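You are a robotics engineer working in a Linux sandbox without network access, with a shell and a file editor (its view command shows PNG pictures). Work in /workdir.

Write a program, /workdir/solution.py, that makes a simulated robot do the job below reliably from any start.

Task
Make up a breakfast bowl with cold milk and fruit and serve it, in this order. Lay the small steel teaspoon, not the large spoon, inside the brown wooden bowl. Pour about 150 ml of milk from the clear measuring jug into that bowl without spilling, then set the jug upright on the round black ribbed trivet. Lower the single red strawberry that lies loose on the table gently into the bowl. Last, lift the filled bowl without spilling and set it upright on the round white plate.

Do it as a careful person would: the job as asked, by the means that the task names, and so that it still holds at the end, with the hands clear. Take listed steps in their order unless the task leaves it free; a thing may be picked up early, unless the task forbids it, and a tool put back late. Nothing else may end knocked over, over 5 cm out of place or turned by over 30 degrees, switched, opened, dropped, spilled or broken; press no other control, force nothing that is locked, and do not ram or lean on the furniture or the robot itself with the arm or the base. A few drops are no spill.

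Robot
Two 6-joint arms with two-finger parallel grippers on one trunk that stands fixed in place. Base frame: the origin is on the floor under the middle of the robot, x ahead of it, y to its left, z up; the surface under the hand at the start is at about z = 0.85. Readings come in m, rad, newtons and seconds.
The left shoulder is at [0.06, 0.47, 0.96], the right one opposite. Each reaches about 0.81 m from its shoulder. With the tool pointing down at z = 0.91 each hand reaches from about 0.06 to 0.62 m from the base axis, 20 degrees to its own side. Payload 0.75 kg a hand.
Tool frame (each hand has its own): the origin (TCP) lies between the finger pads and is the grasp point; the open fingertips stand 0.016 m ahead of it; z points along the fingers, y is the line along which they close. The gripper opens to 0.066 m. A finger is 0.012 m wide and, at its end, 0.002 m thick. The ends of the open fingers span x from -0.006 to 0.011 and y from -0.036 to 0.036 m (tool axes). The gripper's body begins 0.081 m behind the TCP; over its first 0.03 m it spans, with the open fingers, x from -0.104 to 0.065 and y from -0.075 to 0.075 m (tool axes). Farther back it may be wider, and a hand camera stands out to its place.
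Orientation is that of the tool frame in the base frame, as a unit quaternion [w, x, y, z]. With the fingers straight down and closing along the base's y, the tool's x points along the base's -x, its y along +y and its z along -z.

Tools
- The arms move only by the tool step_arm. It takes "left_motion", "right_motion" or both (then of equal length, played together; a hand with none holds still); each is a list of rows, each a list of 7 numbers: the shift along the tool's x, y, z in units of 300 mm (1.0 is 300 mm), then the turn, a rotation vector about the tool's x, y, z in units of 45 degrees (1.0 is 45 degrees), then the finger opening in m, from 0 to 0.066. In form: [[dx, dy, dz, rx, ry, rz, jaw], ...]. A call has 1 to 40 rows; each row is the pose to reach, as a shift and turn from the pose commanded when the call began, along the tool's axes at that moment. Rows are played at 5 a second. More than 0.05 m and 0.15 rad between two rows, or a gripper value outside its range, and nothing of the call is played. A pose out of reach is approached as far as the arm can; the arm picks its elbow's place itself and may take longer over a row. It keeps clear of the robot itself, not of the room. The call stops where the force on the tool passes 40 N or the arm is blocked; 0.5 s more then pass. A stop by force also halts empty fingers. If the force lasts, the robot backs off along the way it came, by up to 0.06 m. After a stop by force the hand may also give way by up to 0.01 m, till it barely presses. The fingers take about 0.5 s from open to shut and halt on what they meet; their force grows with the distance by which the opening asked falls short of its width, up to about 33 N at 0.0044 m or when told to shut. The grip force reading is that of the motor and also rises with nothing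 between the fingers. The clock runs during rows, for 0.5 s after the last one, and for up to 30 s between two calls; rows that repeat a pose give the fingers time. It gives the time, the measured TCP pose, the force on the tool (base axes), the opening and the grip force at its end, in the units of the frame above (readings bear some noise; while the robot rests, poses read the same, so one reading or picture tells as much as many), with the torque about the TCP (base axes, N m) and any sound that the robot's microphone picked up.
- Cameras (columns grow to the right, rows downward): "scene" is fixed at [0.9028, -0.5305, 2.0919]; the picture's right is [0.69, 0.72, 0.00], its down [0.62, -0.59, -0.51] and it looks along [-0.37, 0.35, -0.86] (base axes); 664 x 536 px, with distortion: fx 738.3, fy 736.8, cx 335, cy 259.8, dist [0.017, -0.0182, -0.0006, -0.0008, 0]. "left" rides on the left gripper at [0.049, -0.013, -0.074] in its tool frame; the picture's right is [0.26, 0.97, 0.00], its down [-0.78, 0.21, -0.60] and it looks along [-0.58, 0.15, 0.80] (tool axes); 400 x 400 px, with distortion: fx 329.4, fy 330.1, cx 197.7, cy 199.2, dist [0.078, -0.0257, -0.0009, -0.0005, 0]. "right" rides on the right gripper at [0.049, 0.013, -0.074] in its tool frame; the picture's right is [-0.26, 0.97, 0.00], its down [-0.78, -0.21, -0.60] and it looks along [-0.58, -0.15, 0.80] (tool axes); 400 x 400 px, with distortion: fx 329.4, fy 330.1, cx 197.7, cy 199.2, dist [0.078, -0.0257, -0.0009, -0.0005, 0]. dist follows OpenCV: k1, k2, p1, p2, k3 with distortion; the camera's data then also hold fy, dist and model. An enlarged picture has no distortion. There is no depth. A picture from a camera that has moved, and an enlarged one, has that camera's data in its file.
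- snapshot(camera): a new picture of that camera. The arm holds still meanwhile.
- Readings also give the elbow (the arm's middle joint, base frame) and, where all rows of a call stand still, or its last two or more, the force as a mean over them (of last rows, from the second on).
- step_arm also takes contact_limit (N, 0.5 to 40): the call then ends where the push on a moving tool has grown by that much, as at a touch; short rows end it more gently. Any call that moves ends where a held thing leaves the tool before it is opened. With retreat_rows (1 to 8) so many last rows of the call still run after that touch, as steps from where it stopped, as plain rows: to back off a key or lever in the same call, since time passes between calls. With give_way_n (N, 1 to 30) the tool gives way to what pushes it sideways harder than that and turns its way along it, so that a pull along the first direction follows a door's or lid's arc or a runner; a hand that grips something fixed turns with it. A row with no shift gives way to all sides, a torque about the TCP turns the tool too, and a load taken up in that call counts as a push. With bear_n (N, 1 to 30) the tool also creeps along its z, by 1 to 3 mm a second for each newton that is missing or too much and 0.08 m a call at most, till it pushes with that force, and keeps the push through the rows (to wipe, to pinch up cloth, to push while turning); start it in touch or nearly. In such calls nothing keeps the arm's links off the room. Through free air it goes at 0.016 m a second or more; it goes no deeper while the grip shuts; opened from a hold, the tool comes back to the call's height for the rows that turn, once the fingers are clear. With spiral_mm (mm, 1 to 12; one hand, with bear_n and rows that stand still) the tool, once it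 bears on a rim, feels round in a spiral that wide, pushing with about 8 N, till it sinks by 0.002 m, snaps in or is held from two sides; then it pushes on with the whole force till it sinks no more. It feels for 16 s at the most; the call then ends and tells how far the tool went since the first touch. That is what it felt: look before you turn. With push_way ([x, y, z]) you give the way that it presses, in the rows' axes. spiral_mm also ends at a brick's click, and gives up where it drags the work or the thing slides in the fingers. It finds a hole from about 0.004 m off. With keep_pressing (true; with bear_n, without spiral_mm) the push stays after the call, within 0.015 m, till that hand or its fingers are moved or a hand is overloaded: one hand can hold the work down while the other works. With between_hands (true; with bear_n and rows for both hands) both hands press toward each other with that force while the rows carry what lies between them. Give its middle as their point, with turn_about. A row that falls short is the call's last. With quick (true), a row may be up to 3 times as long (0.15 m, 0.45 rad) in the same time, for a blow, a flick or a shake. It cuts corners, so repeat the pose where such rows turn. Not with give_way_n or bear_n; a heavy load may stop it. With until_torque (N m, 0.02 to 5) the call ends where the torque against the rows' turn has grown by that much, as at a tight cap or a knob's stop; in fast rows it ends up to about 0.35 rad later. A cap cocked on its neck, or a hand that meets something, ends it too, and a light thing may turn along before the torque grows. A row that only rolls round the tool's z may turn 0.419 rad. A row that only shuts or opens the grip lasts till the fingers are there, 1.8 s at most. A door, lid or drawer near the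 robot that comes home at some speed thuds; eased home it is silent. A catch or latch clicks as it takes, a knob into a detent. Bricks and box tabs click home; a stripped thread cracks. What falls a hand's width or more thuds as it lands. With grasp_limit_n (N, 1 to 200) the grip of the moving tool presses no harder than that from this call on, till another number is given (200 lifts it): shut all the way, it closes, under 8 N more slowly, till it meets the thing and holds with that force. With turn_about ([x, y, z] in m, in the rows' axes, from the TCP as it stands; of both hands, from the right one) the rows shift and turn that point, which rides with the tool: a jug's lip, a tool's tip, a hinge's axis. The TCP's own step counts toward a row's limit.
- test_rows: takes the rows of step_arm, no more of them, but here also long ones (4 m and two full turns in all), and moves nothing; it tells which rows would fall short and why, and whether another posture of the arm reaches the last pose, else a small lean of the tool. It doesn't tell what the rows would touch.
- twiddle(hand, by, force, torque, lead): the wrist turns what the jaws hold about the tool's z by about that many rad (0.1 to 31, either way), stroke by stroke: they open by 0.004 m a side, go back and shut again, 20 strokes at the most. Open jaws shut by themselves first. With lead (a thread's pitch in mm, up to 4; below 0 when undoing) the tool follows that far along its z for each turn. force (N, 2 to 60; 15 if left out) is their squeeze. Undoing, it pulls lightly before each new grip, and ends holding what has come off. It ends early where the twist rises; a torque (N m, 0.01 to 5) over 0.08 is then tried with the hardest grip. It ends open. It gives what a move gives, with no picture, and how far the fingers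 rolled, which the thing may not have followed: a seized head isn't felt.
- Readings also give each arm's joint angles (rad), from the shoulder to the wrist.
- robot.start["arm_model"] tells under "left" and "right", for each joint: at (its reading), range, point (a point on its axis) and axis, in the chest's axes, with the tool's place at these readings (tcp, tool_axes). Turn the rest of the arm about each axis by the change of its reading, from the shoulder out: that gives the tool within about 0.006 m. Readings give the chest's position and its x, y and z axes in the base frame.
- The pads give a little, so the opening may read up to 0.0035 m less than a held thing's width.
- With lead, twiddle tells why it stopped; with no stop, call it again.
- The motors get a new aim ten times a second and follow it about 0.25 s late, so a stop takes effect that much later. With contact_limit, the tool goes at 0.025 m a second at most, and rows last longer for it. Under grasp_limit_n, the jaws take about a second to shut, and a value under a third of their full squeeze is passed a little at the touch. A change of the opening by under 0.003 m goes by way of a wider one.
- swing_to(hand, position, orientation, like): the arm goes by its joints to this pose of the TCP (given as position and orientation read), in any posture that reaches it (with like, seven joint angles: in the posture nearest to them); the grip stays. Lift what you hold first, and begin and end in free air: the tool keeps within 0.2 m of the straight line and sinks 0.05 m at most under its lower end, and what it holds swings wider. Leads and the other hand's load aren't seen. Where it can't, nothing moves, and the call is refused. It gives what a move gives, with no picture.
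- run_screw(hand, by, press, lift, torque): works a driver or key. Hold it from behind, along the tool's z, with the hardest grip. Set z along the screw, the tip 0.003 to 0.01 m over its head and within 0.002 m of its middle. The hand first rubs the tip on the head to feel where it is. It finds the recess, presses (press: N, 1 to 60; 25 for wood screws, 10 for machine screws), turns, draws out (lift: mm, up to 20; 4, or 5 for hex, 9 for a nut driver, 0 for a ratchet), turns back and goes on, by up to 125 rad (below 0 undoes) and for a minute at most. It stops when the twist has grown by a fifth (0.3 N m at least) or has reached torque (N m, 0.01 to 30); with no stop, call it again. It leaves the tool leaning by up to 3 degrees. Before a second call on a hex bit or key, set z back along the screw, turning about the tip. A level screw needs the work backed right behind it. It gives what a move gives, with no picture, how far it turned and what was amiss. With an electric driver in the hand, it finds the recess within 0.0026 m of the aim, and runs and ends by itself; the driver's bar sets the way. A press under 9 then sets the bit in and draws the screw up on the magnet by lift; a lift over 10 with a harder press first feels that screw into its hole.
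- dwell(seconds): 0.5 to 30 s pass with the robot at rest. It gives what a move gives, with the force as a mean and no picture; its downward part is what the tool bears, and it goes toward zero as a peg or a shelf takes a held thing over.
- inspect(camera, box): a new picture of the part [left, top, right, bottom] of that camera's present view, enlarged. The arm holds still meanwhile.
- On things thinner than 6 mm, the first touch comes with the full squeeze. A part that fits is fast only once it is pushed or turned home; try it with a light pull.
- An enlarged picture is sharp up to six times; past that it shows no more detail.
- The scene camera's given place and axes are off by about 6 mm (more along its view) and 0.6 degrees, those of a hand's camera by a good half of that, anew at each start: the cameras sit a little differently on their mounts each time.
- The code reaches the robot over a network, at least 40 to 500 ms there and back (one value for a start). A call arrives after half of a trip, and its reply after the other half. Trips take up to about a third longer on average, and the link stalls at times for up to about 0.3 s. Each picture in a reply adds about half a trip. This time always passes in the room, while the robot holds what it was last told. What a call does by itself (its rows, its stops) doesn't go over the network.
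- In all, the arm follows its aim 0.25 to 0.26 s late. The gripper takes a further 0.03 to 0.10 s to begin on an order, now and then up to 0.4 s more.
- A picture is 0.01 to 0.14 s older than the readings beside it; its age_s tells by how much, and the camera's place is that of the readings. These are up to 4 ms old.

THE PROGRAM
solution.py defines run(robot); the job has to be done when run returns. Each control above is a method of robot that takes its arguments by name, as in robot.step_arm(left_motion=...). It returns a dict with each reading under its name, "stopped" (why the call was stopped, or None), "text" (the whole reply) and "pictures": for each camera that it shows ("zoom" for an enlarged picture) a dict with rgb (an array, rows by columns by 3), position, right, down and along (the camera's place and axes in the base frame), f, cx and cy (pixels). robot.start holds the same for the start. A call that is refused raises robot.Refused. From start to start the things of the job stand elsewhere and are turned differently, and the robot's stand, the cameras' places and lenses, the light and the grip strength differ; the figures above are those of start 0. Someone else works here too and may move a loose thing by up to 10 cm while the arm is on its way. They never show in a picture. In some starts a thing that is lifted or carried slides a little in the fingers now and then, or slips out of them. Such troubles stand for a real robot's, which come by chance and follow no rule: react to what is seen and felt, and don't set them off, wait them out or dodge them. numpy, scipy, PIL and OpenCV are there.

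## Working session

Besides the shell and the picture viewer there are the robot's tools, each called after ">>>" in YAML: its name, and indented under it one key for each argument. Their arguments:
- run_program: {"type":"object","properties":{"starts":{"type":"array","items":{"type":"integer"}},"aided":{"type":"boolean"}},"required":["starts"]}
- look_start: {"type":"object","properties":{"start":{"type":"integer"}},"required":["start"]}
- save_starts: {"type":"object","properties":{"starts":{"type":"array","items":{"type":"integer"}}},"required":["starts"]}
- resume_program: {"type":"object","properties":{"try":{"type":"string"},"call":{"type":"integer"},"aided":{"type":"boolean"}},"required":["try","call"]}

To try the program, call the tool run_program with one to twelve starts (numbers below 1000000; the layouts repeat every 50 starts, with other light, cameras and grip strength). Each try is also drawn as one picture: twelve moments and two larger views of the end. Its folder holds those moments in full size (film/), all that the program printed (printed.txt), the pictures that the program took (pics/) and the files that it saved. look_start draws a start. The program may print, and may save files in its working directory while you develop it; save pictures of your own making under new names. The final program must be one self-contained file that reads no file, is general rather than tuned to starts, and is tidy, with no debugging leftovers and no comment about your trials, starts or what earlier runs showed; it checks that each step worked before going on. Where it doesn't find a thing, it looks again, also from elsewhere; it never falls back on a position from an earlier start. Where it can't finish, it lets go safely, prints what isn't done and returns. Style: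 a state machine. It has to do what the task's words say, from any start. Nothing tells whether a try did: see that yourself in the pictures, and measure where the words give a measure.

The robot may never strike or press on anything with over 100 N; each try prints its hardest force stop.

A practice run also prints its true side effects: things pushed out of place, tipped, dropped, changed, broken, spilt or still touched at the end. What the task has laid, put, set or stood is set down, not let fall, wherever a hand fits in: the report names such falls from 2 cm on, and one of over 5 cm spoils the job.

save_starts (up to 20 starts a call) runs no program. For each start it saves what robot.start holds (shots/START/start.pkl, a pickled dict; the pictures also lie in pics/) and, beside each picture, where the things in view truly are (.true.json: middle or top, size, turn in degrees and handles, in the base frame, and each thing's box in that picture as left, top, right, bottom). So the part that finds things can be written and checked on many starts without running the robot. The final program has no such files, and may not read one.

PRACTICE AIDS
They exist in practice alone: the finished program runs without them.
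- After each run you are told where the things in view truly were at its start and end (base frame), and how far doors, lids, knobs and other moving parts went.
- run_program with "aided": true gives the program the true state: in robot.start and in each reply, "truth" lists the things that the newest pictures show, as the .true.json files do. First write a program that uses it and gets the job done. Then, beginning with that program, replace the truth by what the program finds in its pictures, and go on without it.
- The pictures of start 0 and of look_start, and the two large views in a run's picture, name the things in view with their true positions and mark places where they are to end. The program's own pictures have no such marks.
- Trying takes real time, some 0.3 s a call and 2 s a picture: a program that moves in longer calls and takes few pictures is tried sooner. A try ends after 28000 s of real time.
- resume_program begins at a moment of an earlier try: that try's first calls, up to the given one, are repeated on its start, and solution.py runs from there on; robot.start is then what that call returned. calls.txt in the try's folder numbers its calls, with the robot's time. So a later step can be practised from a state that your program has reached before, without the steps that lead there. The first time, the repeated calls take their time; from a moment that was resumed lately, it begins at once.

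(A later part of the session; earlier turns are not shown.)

View /tmp/m.png

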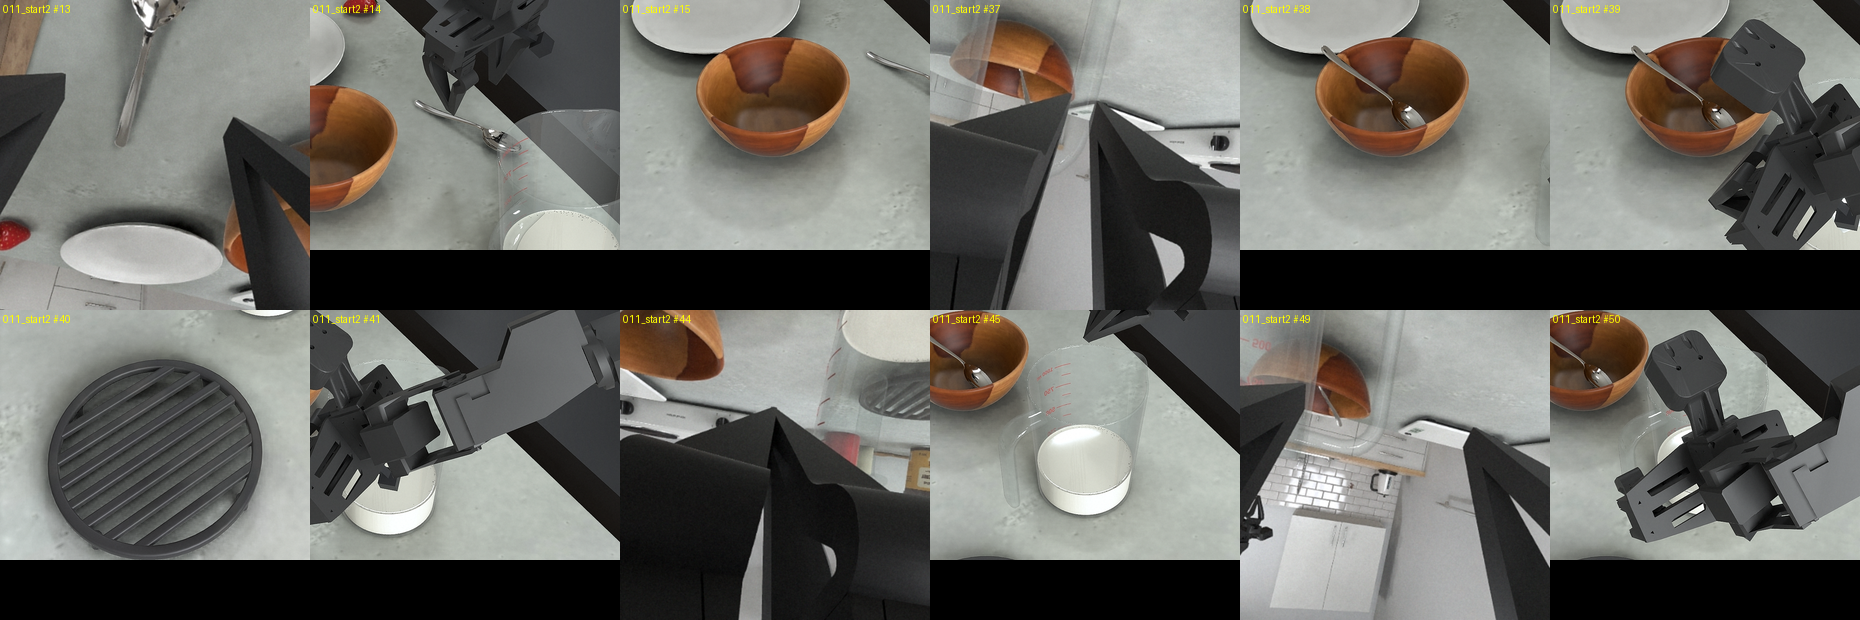

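```bash
cd /workdir && wc -l dev/src/* && cat dev/build.sh && cat dev/src/a_base.py
```

```text
  329 dev/src/a_base.py
  260 dev/src/b_things.py
  307 dev/src/c_arm.py
  172 dev/src/d_plan.py
  375 dev/src/e_job.py
   20 dev/src/z_dev.py
 1463 total
cd /workdir; if [ "$1" = final ]; then cat dev/src/[a-y]*.py | grep -v '#DEV' > solution.py; else cat dev/src/*.py > solution.py; fi; python3 -c "import ast;ast.parse(open('solution.py').read())"; python3 -m pyflakes solution.py 2>/dev/null; wc -l solution.py
"""Breakfast bowl: teaspoon in, milk poured, jug on the trivet, strawberry in, bowl on the plate.

Everything is measured in one frame, that of the counter as the scene camera sees it. The hand
cameras find their place in it from the grain of the counter, which tells where the fingers
truly are. The job itself is the state machine in class Breakfast.
"""
import copy
from collections import Counter
from enum import Enum
from functools import cached_property

import cv2
import numpy as np
from scipy.optimize import least_squares
from scipy.spatial.transform import Rotation

TABLE = 0.85
OPEN = 0.066
X, Y, Z = np.eye(3)
rad, norm, inverse = np.radians, np.linalg.norm, np.linalg.inv


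class Trouble(Exception):
    """A step did not go as planned."""


# ---------------------------------------------------------------- geometry

# Frames are 4 x 4 matrices, twists a shift and a rotation vector; all may come in stacks.

def pose(axes, place=(0, 0, 0)):
    frame = np.zeros(np.broadcast_shapes(np.shape(axes)[:-2], np.shape(place)[:-1]) + (4, 4))
    frame[..., :3, :3], frame[..., :3, 3], frame[..., 3, 3] = axes, place, 1
    return frame


def rotation(vector):
    return Rotation.from_rotvec(np.reshape(vector, (-1, 3))).as_matrix().reshape(np.shape(vector) + (3,))


def turn(axis, angle):
    return pose(rotation(np.multiply.outer(angle, axis)))


def shift(vector, times=1.0):
    return pose(np.eye(3), np.multiply.outer(times, vector))


def combine(*stacks):
    """Every product of one frame from each stack."""
    frames = np.eye(4)[None]
    for stack in stacks:
        frames = (frames[:, None] @ np.reshape(stack, (-1, 4, 4))).reshape(-1, 4, 4)
    return frames


def origin(frame):
    return frame[..., :3, 3]


def apply(frame, points):
    if np.ndim(points) == 1:
        return frame[..., :3, :3] @ points + origin(frame)
    return points @ np.swapaxes(frame[..., :3, :3], -1, -2) + origin(frame)[..., None, :]


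def nudge(frame, twist):
    """Shifts a frame and turns it about its own origin, both in base axes."""
    return pose(rotation(twist[..., 3:]) @ frame[..., :3, :3], origin(frame) + twist[..., :3])


def gap(start, end):
    """The twist that nudges start onto end."""
    spin = end[..., :3, :3] @ np.swapaxes(start[..., :3, :3], -1, -2)
    spin = Rotation.from_matrix(spin.reshape(-1, 3, 3)).as_rotvec().reshape(spin.shape[:-1])
    return np.concatenate([origin(end) - origin(start), spin], -1)


def line(*frames):
    """Closely spaced frames on straight lines from the first frame through the others."""
    parts = []
    for start, end in zip(frames, frames[1:]):
        twist = gap(start, end)
        count = int(max(norm(twist[:3]) / 0.02, norm(twist[3:]) / 0.1)) + 1
        parts.append(nudge(start, np.outer(np.arange(1, count + 1) / count, twist)))
    return np.concatenate(parts)


def heading(angle):
    return np.stack([np.cos(angle), np.sin(angle), np.zeros_like(angle)], -1)


def bearing(vector):
    return np.arctan2(vector[..., 1], vector[..., 0])


def wrap(angle):
    return (angle + np.pi) % (2 * np.pi) - np.pi


def apart(a, b):
    """Distance on the counter's plane."""
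    return norm((np.asarray(a) - b)[..., :2], axis=-1)


def unit(vectors):
    return vectors / (norm(vectors, axis=-1, keepdims=True) + 1e-12)


def table_grid(xs, ys, z=TABLE):
    x, y = np.meshgrid(xs, ys, indexing="ij")
    return np.stack([x, y, np.full_like(x, z)], -1)


# ---------------------------------------------------------------- pictures

def blur(image, sigma):
    return cv2.GaussianBlur(image, (0, 0), sigma)


def pixels(image, uv):
    """Interpolated values at uv; NaN outside the picture."""
    flat = uv.reshape(-1, 2).astype(np.float32)
    padded = np.pad(flat, ((0, -len(flat) % 1024), (0, 0))).reshape(-1, 1024, 2)
    values = cv2.remap(image, padded, None, cv2.INTER_LINEAR, borderValue=(np.nan,) * 4)
    values = values.reshape((-1,) + image.shape[2:])[:len(flat)]
    return values.reshape(uv.shape[:-1] + image.shape[2:])


def steepest_drop(profiles, offsets):
    """Where each profile falls fastest, nearer places preferred, and by how much."""
    drop = np.nan_to_num(profiles[:, :-4] - profiles[:, 4:])
    at = offsets[2:-2]
    best = np.argmax(drop * np.exp(-0.5 * (at / offsets[-1]) ** 2), 1)
    return at[best], drop[np.arange(len(best)), best]


class View:
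    """A picture with its lens and the pose of its camera."""

    def __init__(self, data):
        self.rgb = np.asarray(data["rgb"], np.float32)
        axes = np.stack([data["right"], data["down"], data["along"]], 1)
        self.pose = pose(Rotation.from_matrix(axes).as_matrix(), data["position"])
        self.focal = np.array([data["f"], data.get("fy", data["f"])], float)
        self.centre = np.array([data["cx"], data["cy"]], float)
        self.dist = np.array(data.get("dist", np.zeros(5)), float)

    def placed(self, frame):
        other = copy.copy(self)
        other.pose = frame
        return other

    @property
    def eye(self):
        return self.pose[:3, 3]

    def project(self, points):
        local = (np.asarray(points) - self.eye) @ self.pose[:3, :3]
        xy = local[..., :2] / np.maximum(local[..., 2:], 1e-3)
        if self.dist.any():
            k1, k2, p1, p2, k3 = self.dist
            x, y = np.clip(xy[..., 0], -2, 2), np.clip(xy[..., 1], -2, 2)
            r2 = np.minimum(x * x + y * y, 1.2)
            k = 1 + r2 * (k1 + r2 * (k2 + r2 * k3))
            xy = np.stack([x * k + 2 * p1 * x * y + p2 * (r2 + 2 * x * x),
                           y * k + 2 * p2 * x * y + p1 * (r2 + 2 * y * y)], -1)
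        return xy * self.focal + self.centre

    def onto(self, uv, z):
        """The points at height z that these pixels show."""
        xy = ((np.asarray(uv, float) - self.centre) / self.focal).reshape(-1, 1, 2)
        xy = cv2.undistortPoints(xy, np.eye(3), self.dist)[:, 0]
        return cast(self.pose, np.c_[xy, np.ones(len(xy))], z)

    def sample(self, image, points):
        return pixels(image, self.project(points))

    def footprint(self, point):
        """The size of a pixel at that point."""
        return norm(point - self.eye) / self.focal[0]

    @cached_property
    def soft(self):
        return blur(self.rgb, 0.9)

    @cached_property
    def bright(self):
        return np.log(self.soft.mean(2) + 20)

    @cached_property
    def dark(self):
        return -np.log(self.soft.max(2) + 60)

    @cached_property
    def white(self):
        return np.log(self.soft.min(2) + 60)

    @cached_property
    def saturation(self):
        return (self.soft.max(2) - self.soft.min(2)) / (self.soft.max(2) + 10)

    @cached_property
    def brown(self):
        red, blue = self.soft[..., 0], self.soft[..., 2]
        return np.minimum((red - blue) / (red + blue + 10), 0.32)

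    @cached_property
    def red(self):
        return np.clip(self.soft @ np.float32([1, -2.5, 1]) / (self.soft[..., 0] + 30), 0.2, 0.5)

    @cached_property
    def green(self):
        return self.soft[..., 1] / (self.soft[..., ::2].max(2) + 10)

    @cached_property
    def slants(self):
        """Cosine and sine of twice each edge's direction, fading out for faint edges."""
        down, across = np.gradient(self.bright)
        return np.dstack([down ** 2 - across ** 2, -2 * down * across]) / (down ** 2 + across ** 2 + 6e-5)[..., None]

    def alignment(self, curves, slack=0.0):
        """How well the picture's edges run along these curves, piece by piece, from -1 to 1."""
        uv = self.project(curves)
        slant = 2 * bearing(np.diff(uv, axis=-2))
        field = blur(self.slants, np.clip(slack / self.footprint(curves.reshape(-1, 3)[0]), 0.8, 5))
        seen = np.nan_to_num(pixels(field, (uv[..., 1:, :] + uv[..., :-1, :]) / 2))
        return seen[..., 0] * np.cos(slant) + seen[..., 1] * np.sin(slant)


def cast(camera, rays, z=TABLE):
    """Where rays, given in the camera's axes, reach the height z."""
    rays = rays @ camera[:3, :3].T
    return camera[:3, 3] + rays * ((z - camera[2, 3]) / rays[:, 2:])


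class CounterMap:
    """The fine grain of the counter seen from above, by which a hand camera finds its pose."""

    CELL = 0.001
    GRID = table_grid(np.arange(0.15, 0.95, CELL), np.arange(-0.6, 0.68, CELL))
    PATCH = 20

    def __init__(self, views):
        total = np.zeros(self.GRID.shape[:2], np.float32)
        count = total.copy()
        for view in views:
            window, grain, valid = self.grain(view, self.bare(view))
            total[window] += grain
            count[window] += valid
        self.image = total / np.maximum(count, 1)
        self.known = cv2.blur(np.minimum(count, 1), (2 * self.PATCH + 1,) * 2)

    @staticmethod
    def bare(view):
        """Log brightness where the picture may show bare counter, else NaN."""
        smooth, level = blur(view.bright, 1.2), view.soft.mean(2)
        slope = np.hypot(cv2.Sobel(smooth, -1, 1, 0), cv2.Sobel(smooth, -1, 0, 1)) / 8
        other = (view.saturation > 0.27) | (slope > 0.028) | (view.soft.min(2) > 252)
        other |= level < 0.45 * np.percentile(level, 90)
        other[[0, -1]] = other[:, [0, -1]] = True
        other = cv2.dilate(other.astype(np.uint8), np.ones((7, 7), np.uint8))
        return np.where(other, np.float32(np.nan), view.bright)

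    def grain(self, view, bare):
        seen = np.argwhere(np.isfinite(view.sample(bare, self.GRID[::8, ::8]))) * 8
        low, high = (np.maximum(seen.min(0) - 16, 0), seen.max(0) + 16) if len(seen) else ((0, 0), (8, 8))
        window = np.s_[low[0]:high[0], low[1]:high[1]]
        flat = view.sample(bare, self.GRID[window])
        valid = np.isfinite(flat).astype(np.float32)

        def mean(image, sigma):
            return blur(image, sigma) / (blur(valid, sigma) + 1e-6) * valid

        flat = np.nan_to_num(flat)
        grain = mean(flat, 0.9) - mean(flat, 5)
        grain -= mean(grain, 5)
        return window, np.clip(grain / (np.sqrt(mean(grain ** 2, 8)) + 0.0025), -2.5, 2.5), valid

    def matches(self, view, bare, reach):
        """Pairs of points: where the view puts a patch of the counter, and where the map has it."""
        window, grain, valid = self.grain(view, bare)
        half, side = self.PATCH, 2 * self.PATCH + 1
        usable = (cv2.blur(valid, (side, side)) > 0.45) & (self.known[window] > 0.3)
        stride = int(np.clip(np.sqrt(usable.sum() / 200), 8, 30))
        padded = np.pad(self.image, reach)
        pairs = []
        for i in range(0, len(grain) - side, stride):
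            for j in range(0, grain.shape[1] - side, stride):
                if not usable[i + half, j + half]:
                    continue
                patch = grain[i:i + side, j:j + side]
                top, left = window[0].start + i, window[1].start + j
                area = padded[top:top + side + 2 * reach, left:left + side + 2 * reach]
                score = cv2.matchTemplate(area, patch, cv2.TM_CCORR) / (norm(patch) + 1e-6)
                a, b = np.unravel_index(np.argmax(score), score.shape)
                if score[a, b] > 6 and 0 < a < 2 * reach and 0 < b < 2 * reach:
                    peak = np.array([score[a - 1:a + 2, b], score[a, b - 1:b + 2]])
                    fine = 0.5 * (peak @ [1, 0, -1]) / (peak @ [1, -2, 1] - 1e-9)
                    point = self.GRID[top + half, left + half]
                    pairs.append([point, point + np.r_[fine + (a, b) - reach, 0] * self.CELL])
        return np.reshape(pairs, (-1, 2, 3))

    def locate(self, view, reach):
        """The camera's pose, with the matched rays and points; None if too little matches."""
        bare, guess, twist = self.bare(view), view.pose, np.zeros(6)
        for reach, tolerance in ((reach, 0.004), (12, 0.002), (6, 0.0013)):
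            camera = nudge(guess, twist)
            pairs = self.matches(view.placed(camera), bare, reach)
            if len(pairs) < 12:
                return None
            agree = cv2.findHomography(pairs[:, 0, :2], pairs[:, 1, :2], cv2.RANSAC, tolerance)[1][:, 0] > 0
            if agree.sum() < 12:
                return None
            rays, points = unit(apply(inverse(camera), pairs[agree, 0])), pairs[agree, 1]
            twist = least_squares(
                lambda x: np.r_[sighting_error(nudge(guess, x), rays, points), x[:3] / 0.01, x[3:] / 0.04],
                twist, loss="soft_l1", x_scale=1e-3).x
        if agree.mean() < 0.6 or np.abs(twist[:3]).max() > 0.05 or np.abs(twist[3:]).max() > 0.2:
            return None
        return nudge(guess, twist), rays, points


def sighting_error(camera, rays, points):
    """How far the rays miss their points, in units of the matching noise."""
    local = apply(inverse(camera), points)
    distance = norm(local, axis=1, keepdims=True)
    return ((local - rays * distance) / (0.0003 + 0.0006 * distance)).ravel()
```

```bash
cd /workdir && cat dev/src/b_things.py
```

```text
# ---------------------------------------------------------------- the things and how they are found

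def ring(radius, height, count=24):
    return radius * heading(np.arange(count) * 2 * np.pi / count) + height * Z


def counter_grid(cell):
    """Places all over the part of the counter that the arms can reach."""
    return table_grid(np.arange(0.17, 0.85, cell), np.arange(-0.5, 0.52, cell))


def offsets(cell, count):
    steps = np.arange(-count, count + 1) * cell
    return table_grid(steps, steps, 0).reshape(-1, 3)


def peaks(scores, places, count, spacing):
    """Indices of the best scores, some way apart from each other."""
    scores, found = scores.ravel(), []
    for _ in range(count):
        found.append(np.argmax(scores))
        scores = np.where(apart(places, places[found[-1]]) < spacing, -np.inf, scores)
    return found


def pinches(spots, leans, pad):
    """Tool poses that close along each spot's y, leaning about it, with this point of the pads on the spot."""
    return combine(spots, turn(Y, rad(leans)), turn(Z, [0, np.pi]), turn(Y, np.pi), shift(pad, -1))


class Thing:
    """A thing of the job. Its frame has its origin under its middle, on what it stands on.

    In that frame: GRIPS are the tool poses to hold it by, HULL is points on its outside, and
    POSTS are upright tubes (top's middle, inner and outer radius) that the hands keep off.
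    JAWS are the openings to take and to leave it; held with FORCE, its width reads within WIDTH.
    """

    name = ""
    GRIPS = HULL = POSTS = JAWS = WIDTH = None
    FORCE = 200
    SPEED = 0.12
    SURE = 0.4

    def __init__(self):
        self.frame = self.support = None

    @property
    def place(self):
        return origin(self.frame)

    @property
    def posts(self):
        posts = np.array(self.POSTS)
        return np.c_[apply(self.frame, posts[:, :3]), posts[:, 3:]]


class RoundThing(Thing):
    """A thing found by the outline of its PROFILE (radius, height) in one measure of colour."""

    PROFILE = COLOUR = None
    STEP = 0.05
    AROUND = ring(1, 0, 40)

    def outline(self, view, places):
        radius, height = np.transpose(self.PROFILE)
        toward = view.eye - places
        slope = toward @ self.AROUND.T / toward[:, 2:]
        outer = np.argmax((radius - height * slope[..., None]) / (toward[:, 2:, None] - height), -1)
        return places[:, None] + radius[outer, None] * self.AROUND + height[outer, None] * Z

    def contrast(self, view, outlines, width):
        image = getattr(view, self.COLOUR)
        step = view.sample(image, outlines - width * self.AROUND) - view.sample(image, outlines + width * self.AROUND)
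        return np.nan_to_num(np.maximum(step / (np.abs(step) + self.STEP), -0.1)).mean(-1)

    def candidates(self, view):
        places = counter_grid(0.006).reshape(-1, 3)
        return shift(places[peaks(self.contrast(view, self.outline(view, places), 0.005), places, 3, 0.04)])

    def fit(self, view, frame):
        """The frame that fits the picture best near the given one, and how sure that is."""
        place, least = origin(frame), 1.5 * view.footprint(origin(frame))
        for cell, count in ((0.003, 10), (0.001, 4), (0.0003, 4)):
            places = place + offsets(cell, count)
            scores = self.contrast(view, self.outline(view, places), max(1.3 * cell, least, 0.001))
            place = places[np.argmax(scores)]
        return pose(frame[:3, :3], place), scores.max()


class Bowl(RoundThing):
    name = "wooden bowl"
    PROFILE = [(0.0764, 0.063), (0.076, 0.058), (0.0723, 0.045), (0.066, 0.03), (0.0568, 0.018),
               (0.0463, 0.008), (0.033, 0)]
    INSIDE = np.array([(0, 0.007), (0.03, 0.008), (0.0425, 0.013), (0.0525, 0.022), (0.061, 0.033),
                       (0.0665, 0.046), (0.0705, 0.063)])
    COLOUR = "brown"
    SURE = 0.3
    GRIPS = pinches(combine(turn(Z, rad(np.arange(0, 360, 20))), shift((0.072, 0, 0.055)), turn(Y, rad(13)),
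                            turn(Z, rad(90))), [-36, -18, 0, 18, 36], (0.003, 0, 0.002))
    HULL = np.concatenate([ring(*circle, 16) for circle in PROFILE[::2]])
    POSTS = [(0, 0, 0.012, 0, 0.042), (0, 0, 0.022, 0.044, 0.054), (0, 0, 0.038, 0.056, 0.064),
             (0, 0, 0.063, 0.066, 0.077)]
    JAWS, WIDTH, SPEED = (0.03, 0.026), (0.002, 0.014), 0.06

    def milk_scores(self, view, place, levels):
        """How well the edge of milk at each of these levels is seen against the wood."""
        radii = np.interp(levels, *self.INSIDE.T[::-1])
        edges = place + radii[:, None, None] * self.AROUND + levels[:, None, None] * Z
        sights = view.eye - edges
        seen = apart(edges + sights * (place[2] + 0.063 - edges[..., 2:]) / sights[..., 2:], place) < 0.066
        scores = 0
        for width in (0.001, 0.002, 0.004):
            step = view.sample(view.white, edges - width * self.AROUND)
            step -= view.sample(view.white, edges + width * self.AROUND)
            scores += (np.clip(np.nan_to_num(step) / 0.6, 0, 1) * seen).sum(1) / (seen.sum(1) + 8) / 3
        return scores

    def millilitres(self, level):
        levels = np.linspace(self.INSIDE[0, 1], level, 200)
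        return 1e6 * np.pi * np.mean(np.interp(levels, *self.INSIDE.T[::-1]) ** 2) * (level - levels[0])


class Plate(RoundThing):
    name = "plate"
    PROFILE = [(0.0997, 0.021)]
    COLOUR = "white"
    POSTS = [(0, 0, 0.022, 0, 0.1)]
    TOP = 0.009


class Trivet(RoundThing):
    name = "trivet"
    PROFILE = [(0.0899, 0.0175), (0.0896, 0.0128)]
    COLOUR = "dark"
    STEP = 0.12
    SURE = 0.35
    POSTS = [(0, 0, 0.018, 0, 0.09)]
    TOP = 0.018


class Strawberry(RoundThing):
    """A cone on its side. Its x axis points from the tip to the leaves."""

    name = "strawberry"
    PROFILE = [(0.011, 0.004), (0.016, 0.015), (0.011, 0.026)]
    COLOUR = "red"
    STEP = 0.2
    AXIS = shift(Z, 0.0135) @ turn(Y, rad(69))
    SHAPE = apply(AXIS, np.concatenate([ring(radius / 1000, along / 1000, 12) for radius, along in (
        (2, -19), (7, -15), (11.5, -8), (14.8, 0), (16.2, 7), (15, 13), (10, 17))]))
    LEAVES = apply(AXIS, ring(0.006, 0.019, 12))
    SURE = 0.28
    GRIPS = pinches(shift((0.006, 0, 0.0158)), [-35, -18, 0, 18, 35], (0.004, 0, 0.01))
    HULL = SHAPE[::5]
    POSTS = [(0, 0, 0.032, 0, 0.02)]
    JAWS, WIDTH, FORCE = (0.054, 0.042), (0.018, 0.042), 6

    def fit(self, view, frame):
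        place = origin(super().fit(view, frame)[0])
        frames = shift(place) @ turn(Z, rad(np.arange(0, 360, 7.5)))
        shapes, moves = apply(frames, self.SHAPE), offsets(0.001, 8)[:, None, None]
        slopes = (shapes - view.eye) / (view.eye - shapes)[..., 2:]
        outlines = np.take_along_axis(shapes, np.argmax(slopes @ self.AROUND.T, 1)[..., None], 1) + moves
        leaves = (view.sample(view.green, apply(frames, self.LEAVES) + moves) > 1.1).mean(-1)
        scores = np.mean([self.contrast(view, outlines, width) for width in (0.001, 0.002, 0.004)], 0)
        move, yaw = np.unravel_index(np.argmax(scores + 0.15 * leaves), scores.shape)
        return shift(moves[move, 0, 0]) @ frames[yaw], scores[move, yaw]


class Jug(RoundThing):
    """Found by the milk in it. Its x axis points from the spout to the handle."""

    name = "jug"
    COLOUR = "white"
    LIP = np.array([-0.072, 0, 0.143])
    HANDLE = np.array([(0.063, 0, 0.1355), (0.072, 0, 0.1355), (0.081, 0, 0.1355), (0.089, 0, 0.133),
                       (0.094, 0, 0.127)] + [(0.0955, 0, z) for z in np.arange(0.12, 0.035, -0.007)])
    SCALE = np.array([(0.051 + 0.062 * z) * heading(rad(-a)) + z * Z
                      for mark in (0.0675, 0.096, 0.1225) for z in mark + np.arange(-0.004, 0.004, 0.0006)
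                      for a in np.arange(78, 112)])
    GRIPS = pinches(shift((0.0955, 0, 0.1)) @ turn(Z, rad(90)), [-76, -64, -52, 52, 64, 76], (0.003, 0, 0))
    HULL = np.concatenate([ring(0.051 + 0.062 * z, z, 12) for z in np.linspace(0, 0.145, 5)] + [HANDLE[::4], [LIP]])
    POSTS = [(0, 0, 0.145, 0, 0.06), (-0.055, 0, 0.145, 0, 0.018), (0.085, 0, 0.14, 0, 0.017)]
    JAWS, WIDTH, SPEED = (0.026, 0.025), (0.005, 0.016), 0.07

    def __init__(self):
        super().__init__()
        self.fill(250)

    def fill(self, millilitres):
        level = 0.005 + millilitres / 7500
        self.PROFILE = [(0.048, 0.005), (0.0478 + 0.062 * level, level)]

    def fit(self, view, frame):
        frame, sure = super().fit(view, frame)
        if sure < self.SURE:
            return frame, sure
        places = origin(frame) + offsets(0.0007, 12)
        scores = self.contrast(view, self.outline(view, places), 0.001)
        for circle in (self.PROFILE[1], (0.0595, 0.145)):
            scores += 0.6 * view.alignment(places[:, None] + ring(*circle, 48)).mean(1)
        frames = shift(places[np.argmax(scores)]) @ turn(Z, rad(np.arange(0, 360, 0.75)))
        scores = self.heading_scores(view, frames)
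        self.debug = scores  #DEV
        return frames[np.argmax(scores)], sure

    def heading_scores(self, view, frames):
        """How well the handle, the spout and the red scale are seen with the jug so turned."""
        along = unit(np.gradient(self.HANDLE, axis=0))
        thin = np.cross(along, Y)
        side = np.cross(along, apply(inverse(frames), view.eye)[:, None] - self.HANDLE)
        side = unit(np.stack([0.005 * (side * thin).sum(-1), 0.01 * side[..., 1]], -1))
        side = 0.005 * side[..., :1] * thin + 0.01 * side[..., 1:] * Y
        handle = sum(view.alignment(apply(frames, self.HANDLE + sign * side)).mean(1) for sign in (1, -1)) / 2
        angles = rad(np.arange(-26, 27, 4))
        spout = -heading(angles) * (0.06 + 0.0125 * np.exp(-(angles / rad(17)) ** 2))[:, None] + 0.144 * Z
        tint = (view.soft[..., 0] - view.soft[..., 1]) / (view.soft[..., 0] + 60)
        marks = np.clip(tint - cv2.morphologyEx(tint, cv2.MORPH_OPEN, np.ones((11, 11))) - 0.02, 0, 0.04) / 0.04
        scale = np.nan_to_num(view.sample(marks, apply(frames, self.SCALE))).mean(1)
        return handle + 0.3 * view.alignment(apply(frames, spout)).mean(1) + scale


class Teaspoon(Thing):
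    """Found by the run of its edges. Its x axis points from the handle to the scoop."""

    name = "teaspoon"
    SIDE = np.array([(-70, 0, 2.8), (-68, 3.3, 2.6), (-63, 4.7, 2), (-52, 4.8, 2.3), (-41, 4.6, 3.3),
                     (-30, 4.2, 5), (-20, 3.8, 6.8), (-10, 3.2, 8.7), (0, 2.7, 10.5), (10, 2.3, 11.9),
                     (21, 2.4, 12), (25, 7, 10.5), (30, 11, 9.6), (38, 13.8, 9), (46, 14.5, 9),
                     (54, 13.3, 9), (62, 10, 9.2), (67, 5.5, 9.4), (69.5, 0, 9.5)]) / 1000
    OUTLINE = np.r_[SIDE, SIDE[-2::-1] * (1, -1, 1)]
    SCOOP = 0.046 * X
    SURE = 0.5
    GRIPS = pinches(shift((-0.008, 0, 0.0095)), [-42, -30, -15, 0, 15, 30, 42], (0.004, 0, 0.0095))
    HULL = OUTLINE[::2]
    POSTS = [(0.046, 0, 0.01, 0, 0.018)] + [(x, 0, z + 0.002, 0, 0.007) for x, _, z in SIDE[1:11]]
    JAWS, WIDTH = (0.03, 0.022), (0.0015, 0.013)

    def candidates(self, view):
        """Frames whose scoop lies on a patch of colourless glints."""
        places = counter_grid(0.0015)
        flat = view.sample(view.rgb, places + 0.006 * Z)
        grey = np.nan_to_num(flat.mean(2))
        other = ~(blur(np.ptp(flat, axis=2), 3) < 0.25 * blur(grey, 3))
        other |= blur(grey, 6) < 0.4 * np.percentile(grey[grey >= min(5, grey.max())], 70)
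        glints = np.sqrt(np.abs(cv2.cornerMinEigenVal(np.log(grey + 60), 5))) * ~other
        places = places.reshape(-1, 3)
        return shift(sorted(places[peaks(blur(glints, 6), places, 5, 0.04)], key=norm) - self.SCOOP)

    def fit(self, view, frame):
        frame = frame @ shift(self.SCOOP)
        for cell, count, yaws in ((0.003, 6, np.arange(0, 360, 2.5)), (0.001, 6, np.arange(-4, 4.1, 0.8)),
                                  (0.0004, 3, np.arange(-1, 1.1, 0.25))):
            frames = combine(shift(origin(frame) + offsets(cell, count)), turn(Z, rad(yaws)), pose(frame[:3, :3]))
            scores = view.alignment(apply(frames, self.OUTLINE - self.SCOOP), 0.3 * cell).mean(1)
            frame = frames[np.argmax(scores)]
        return frame @ shift(-self.SCOOP), scores.max()
```

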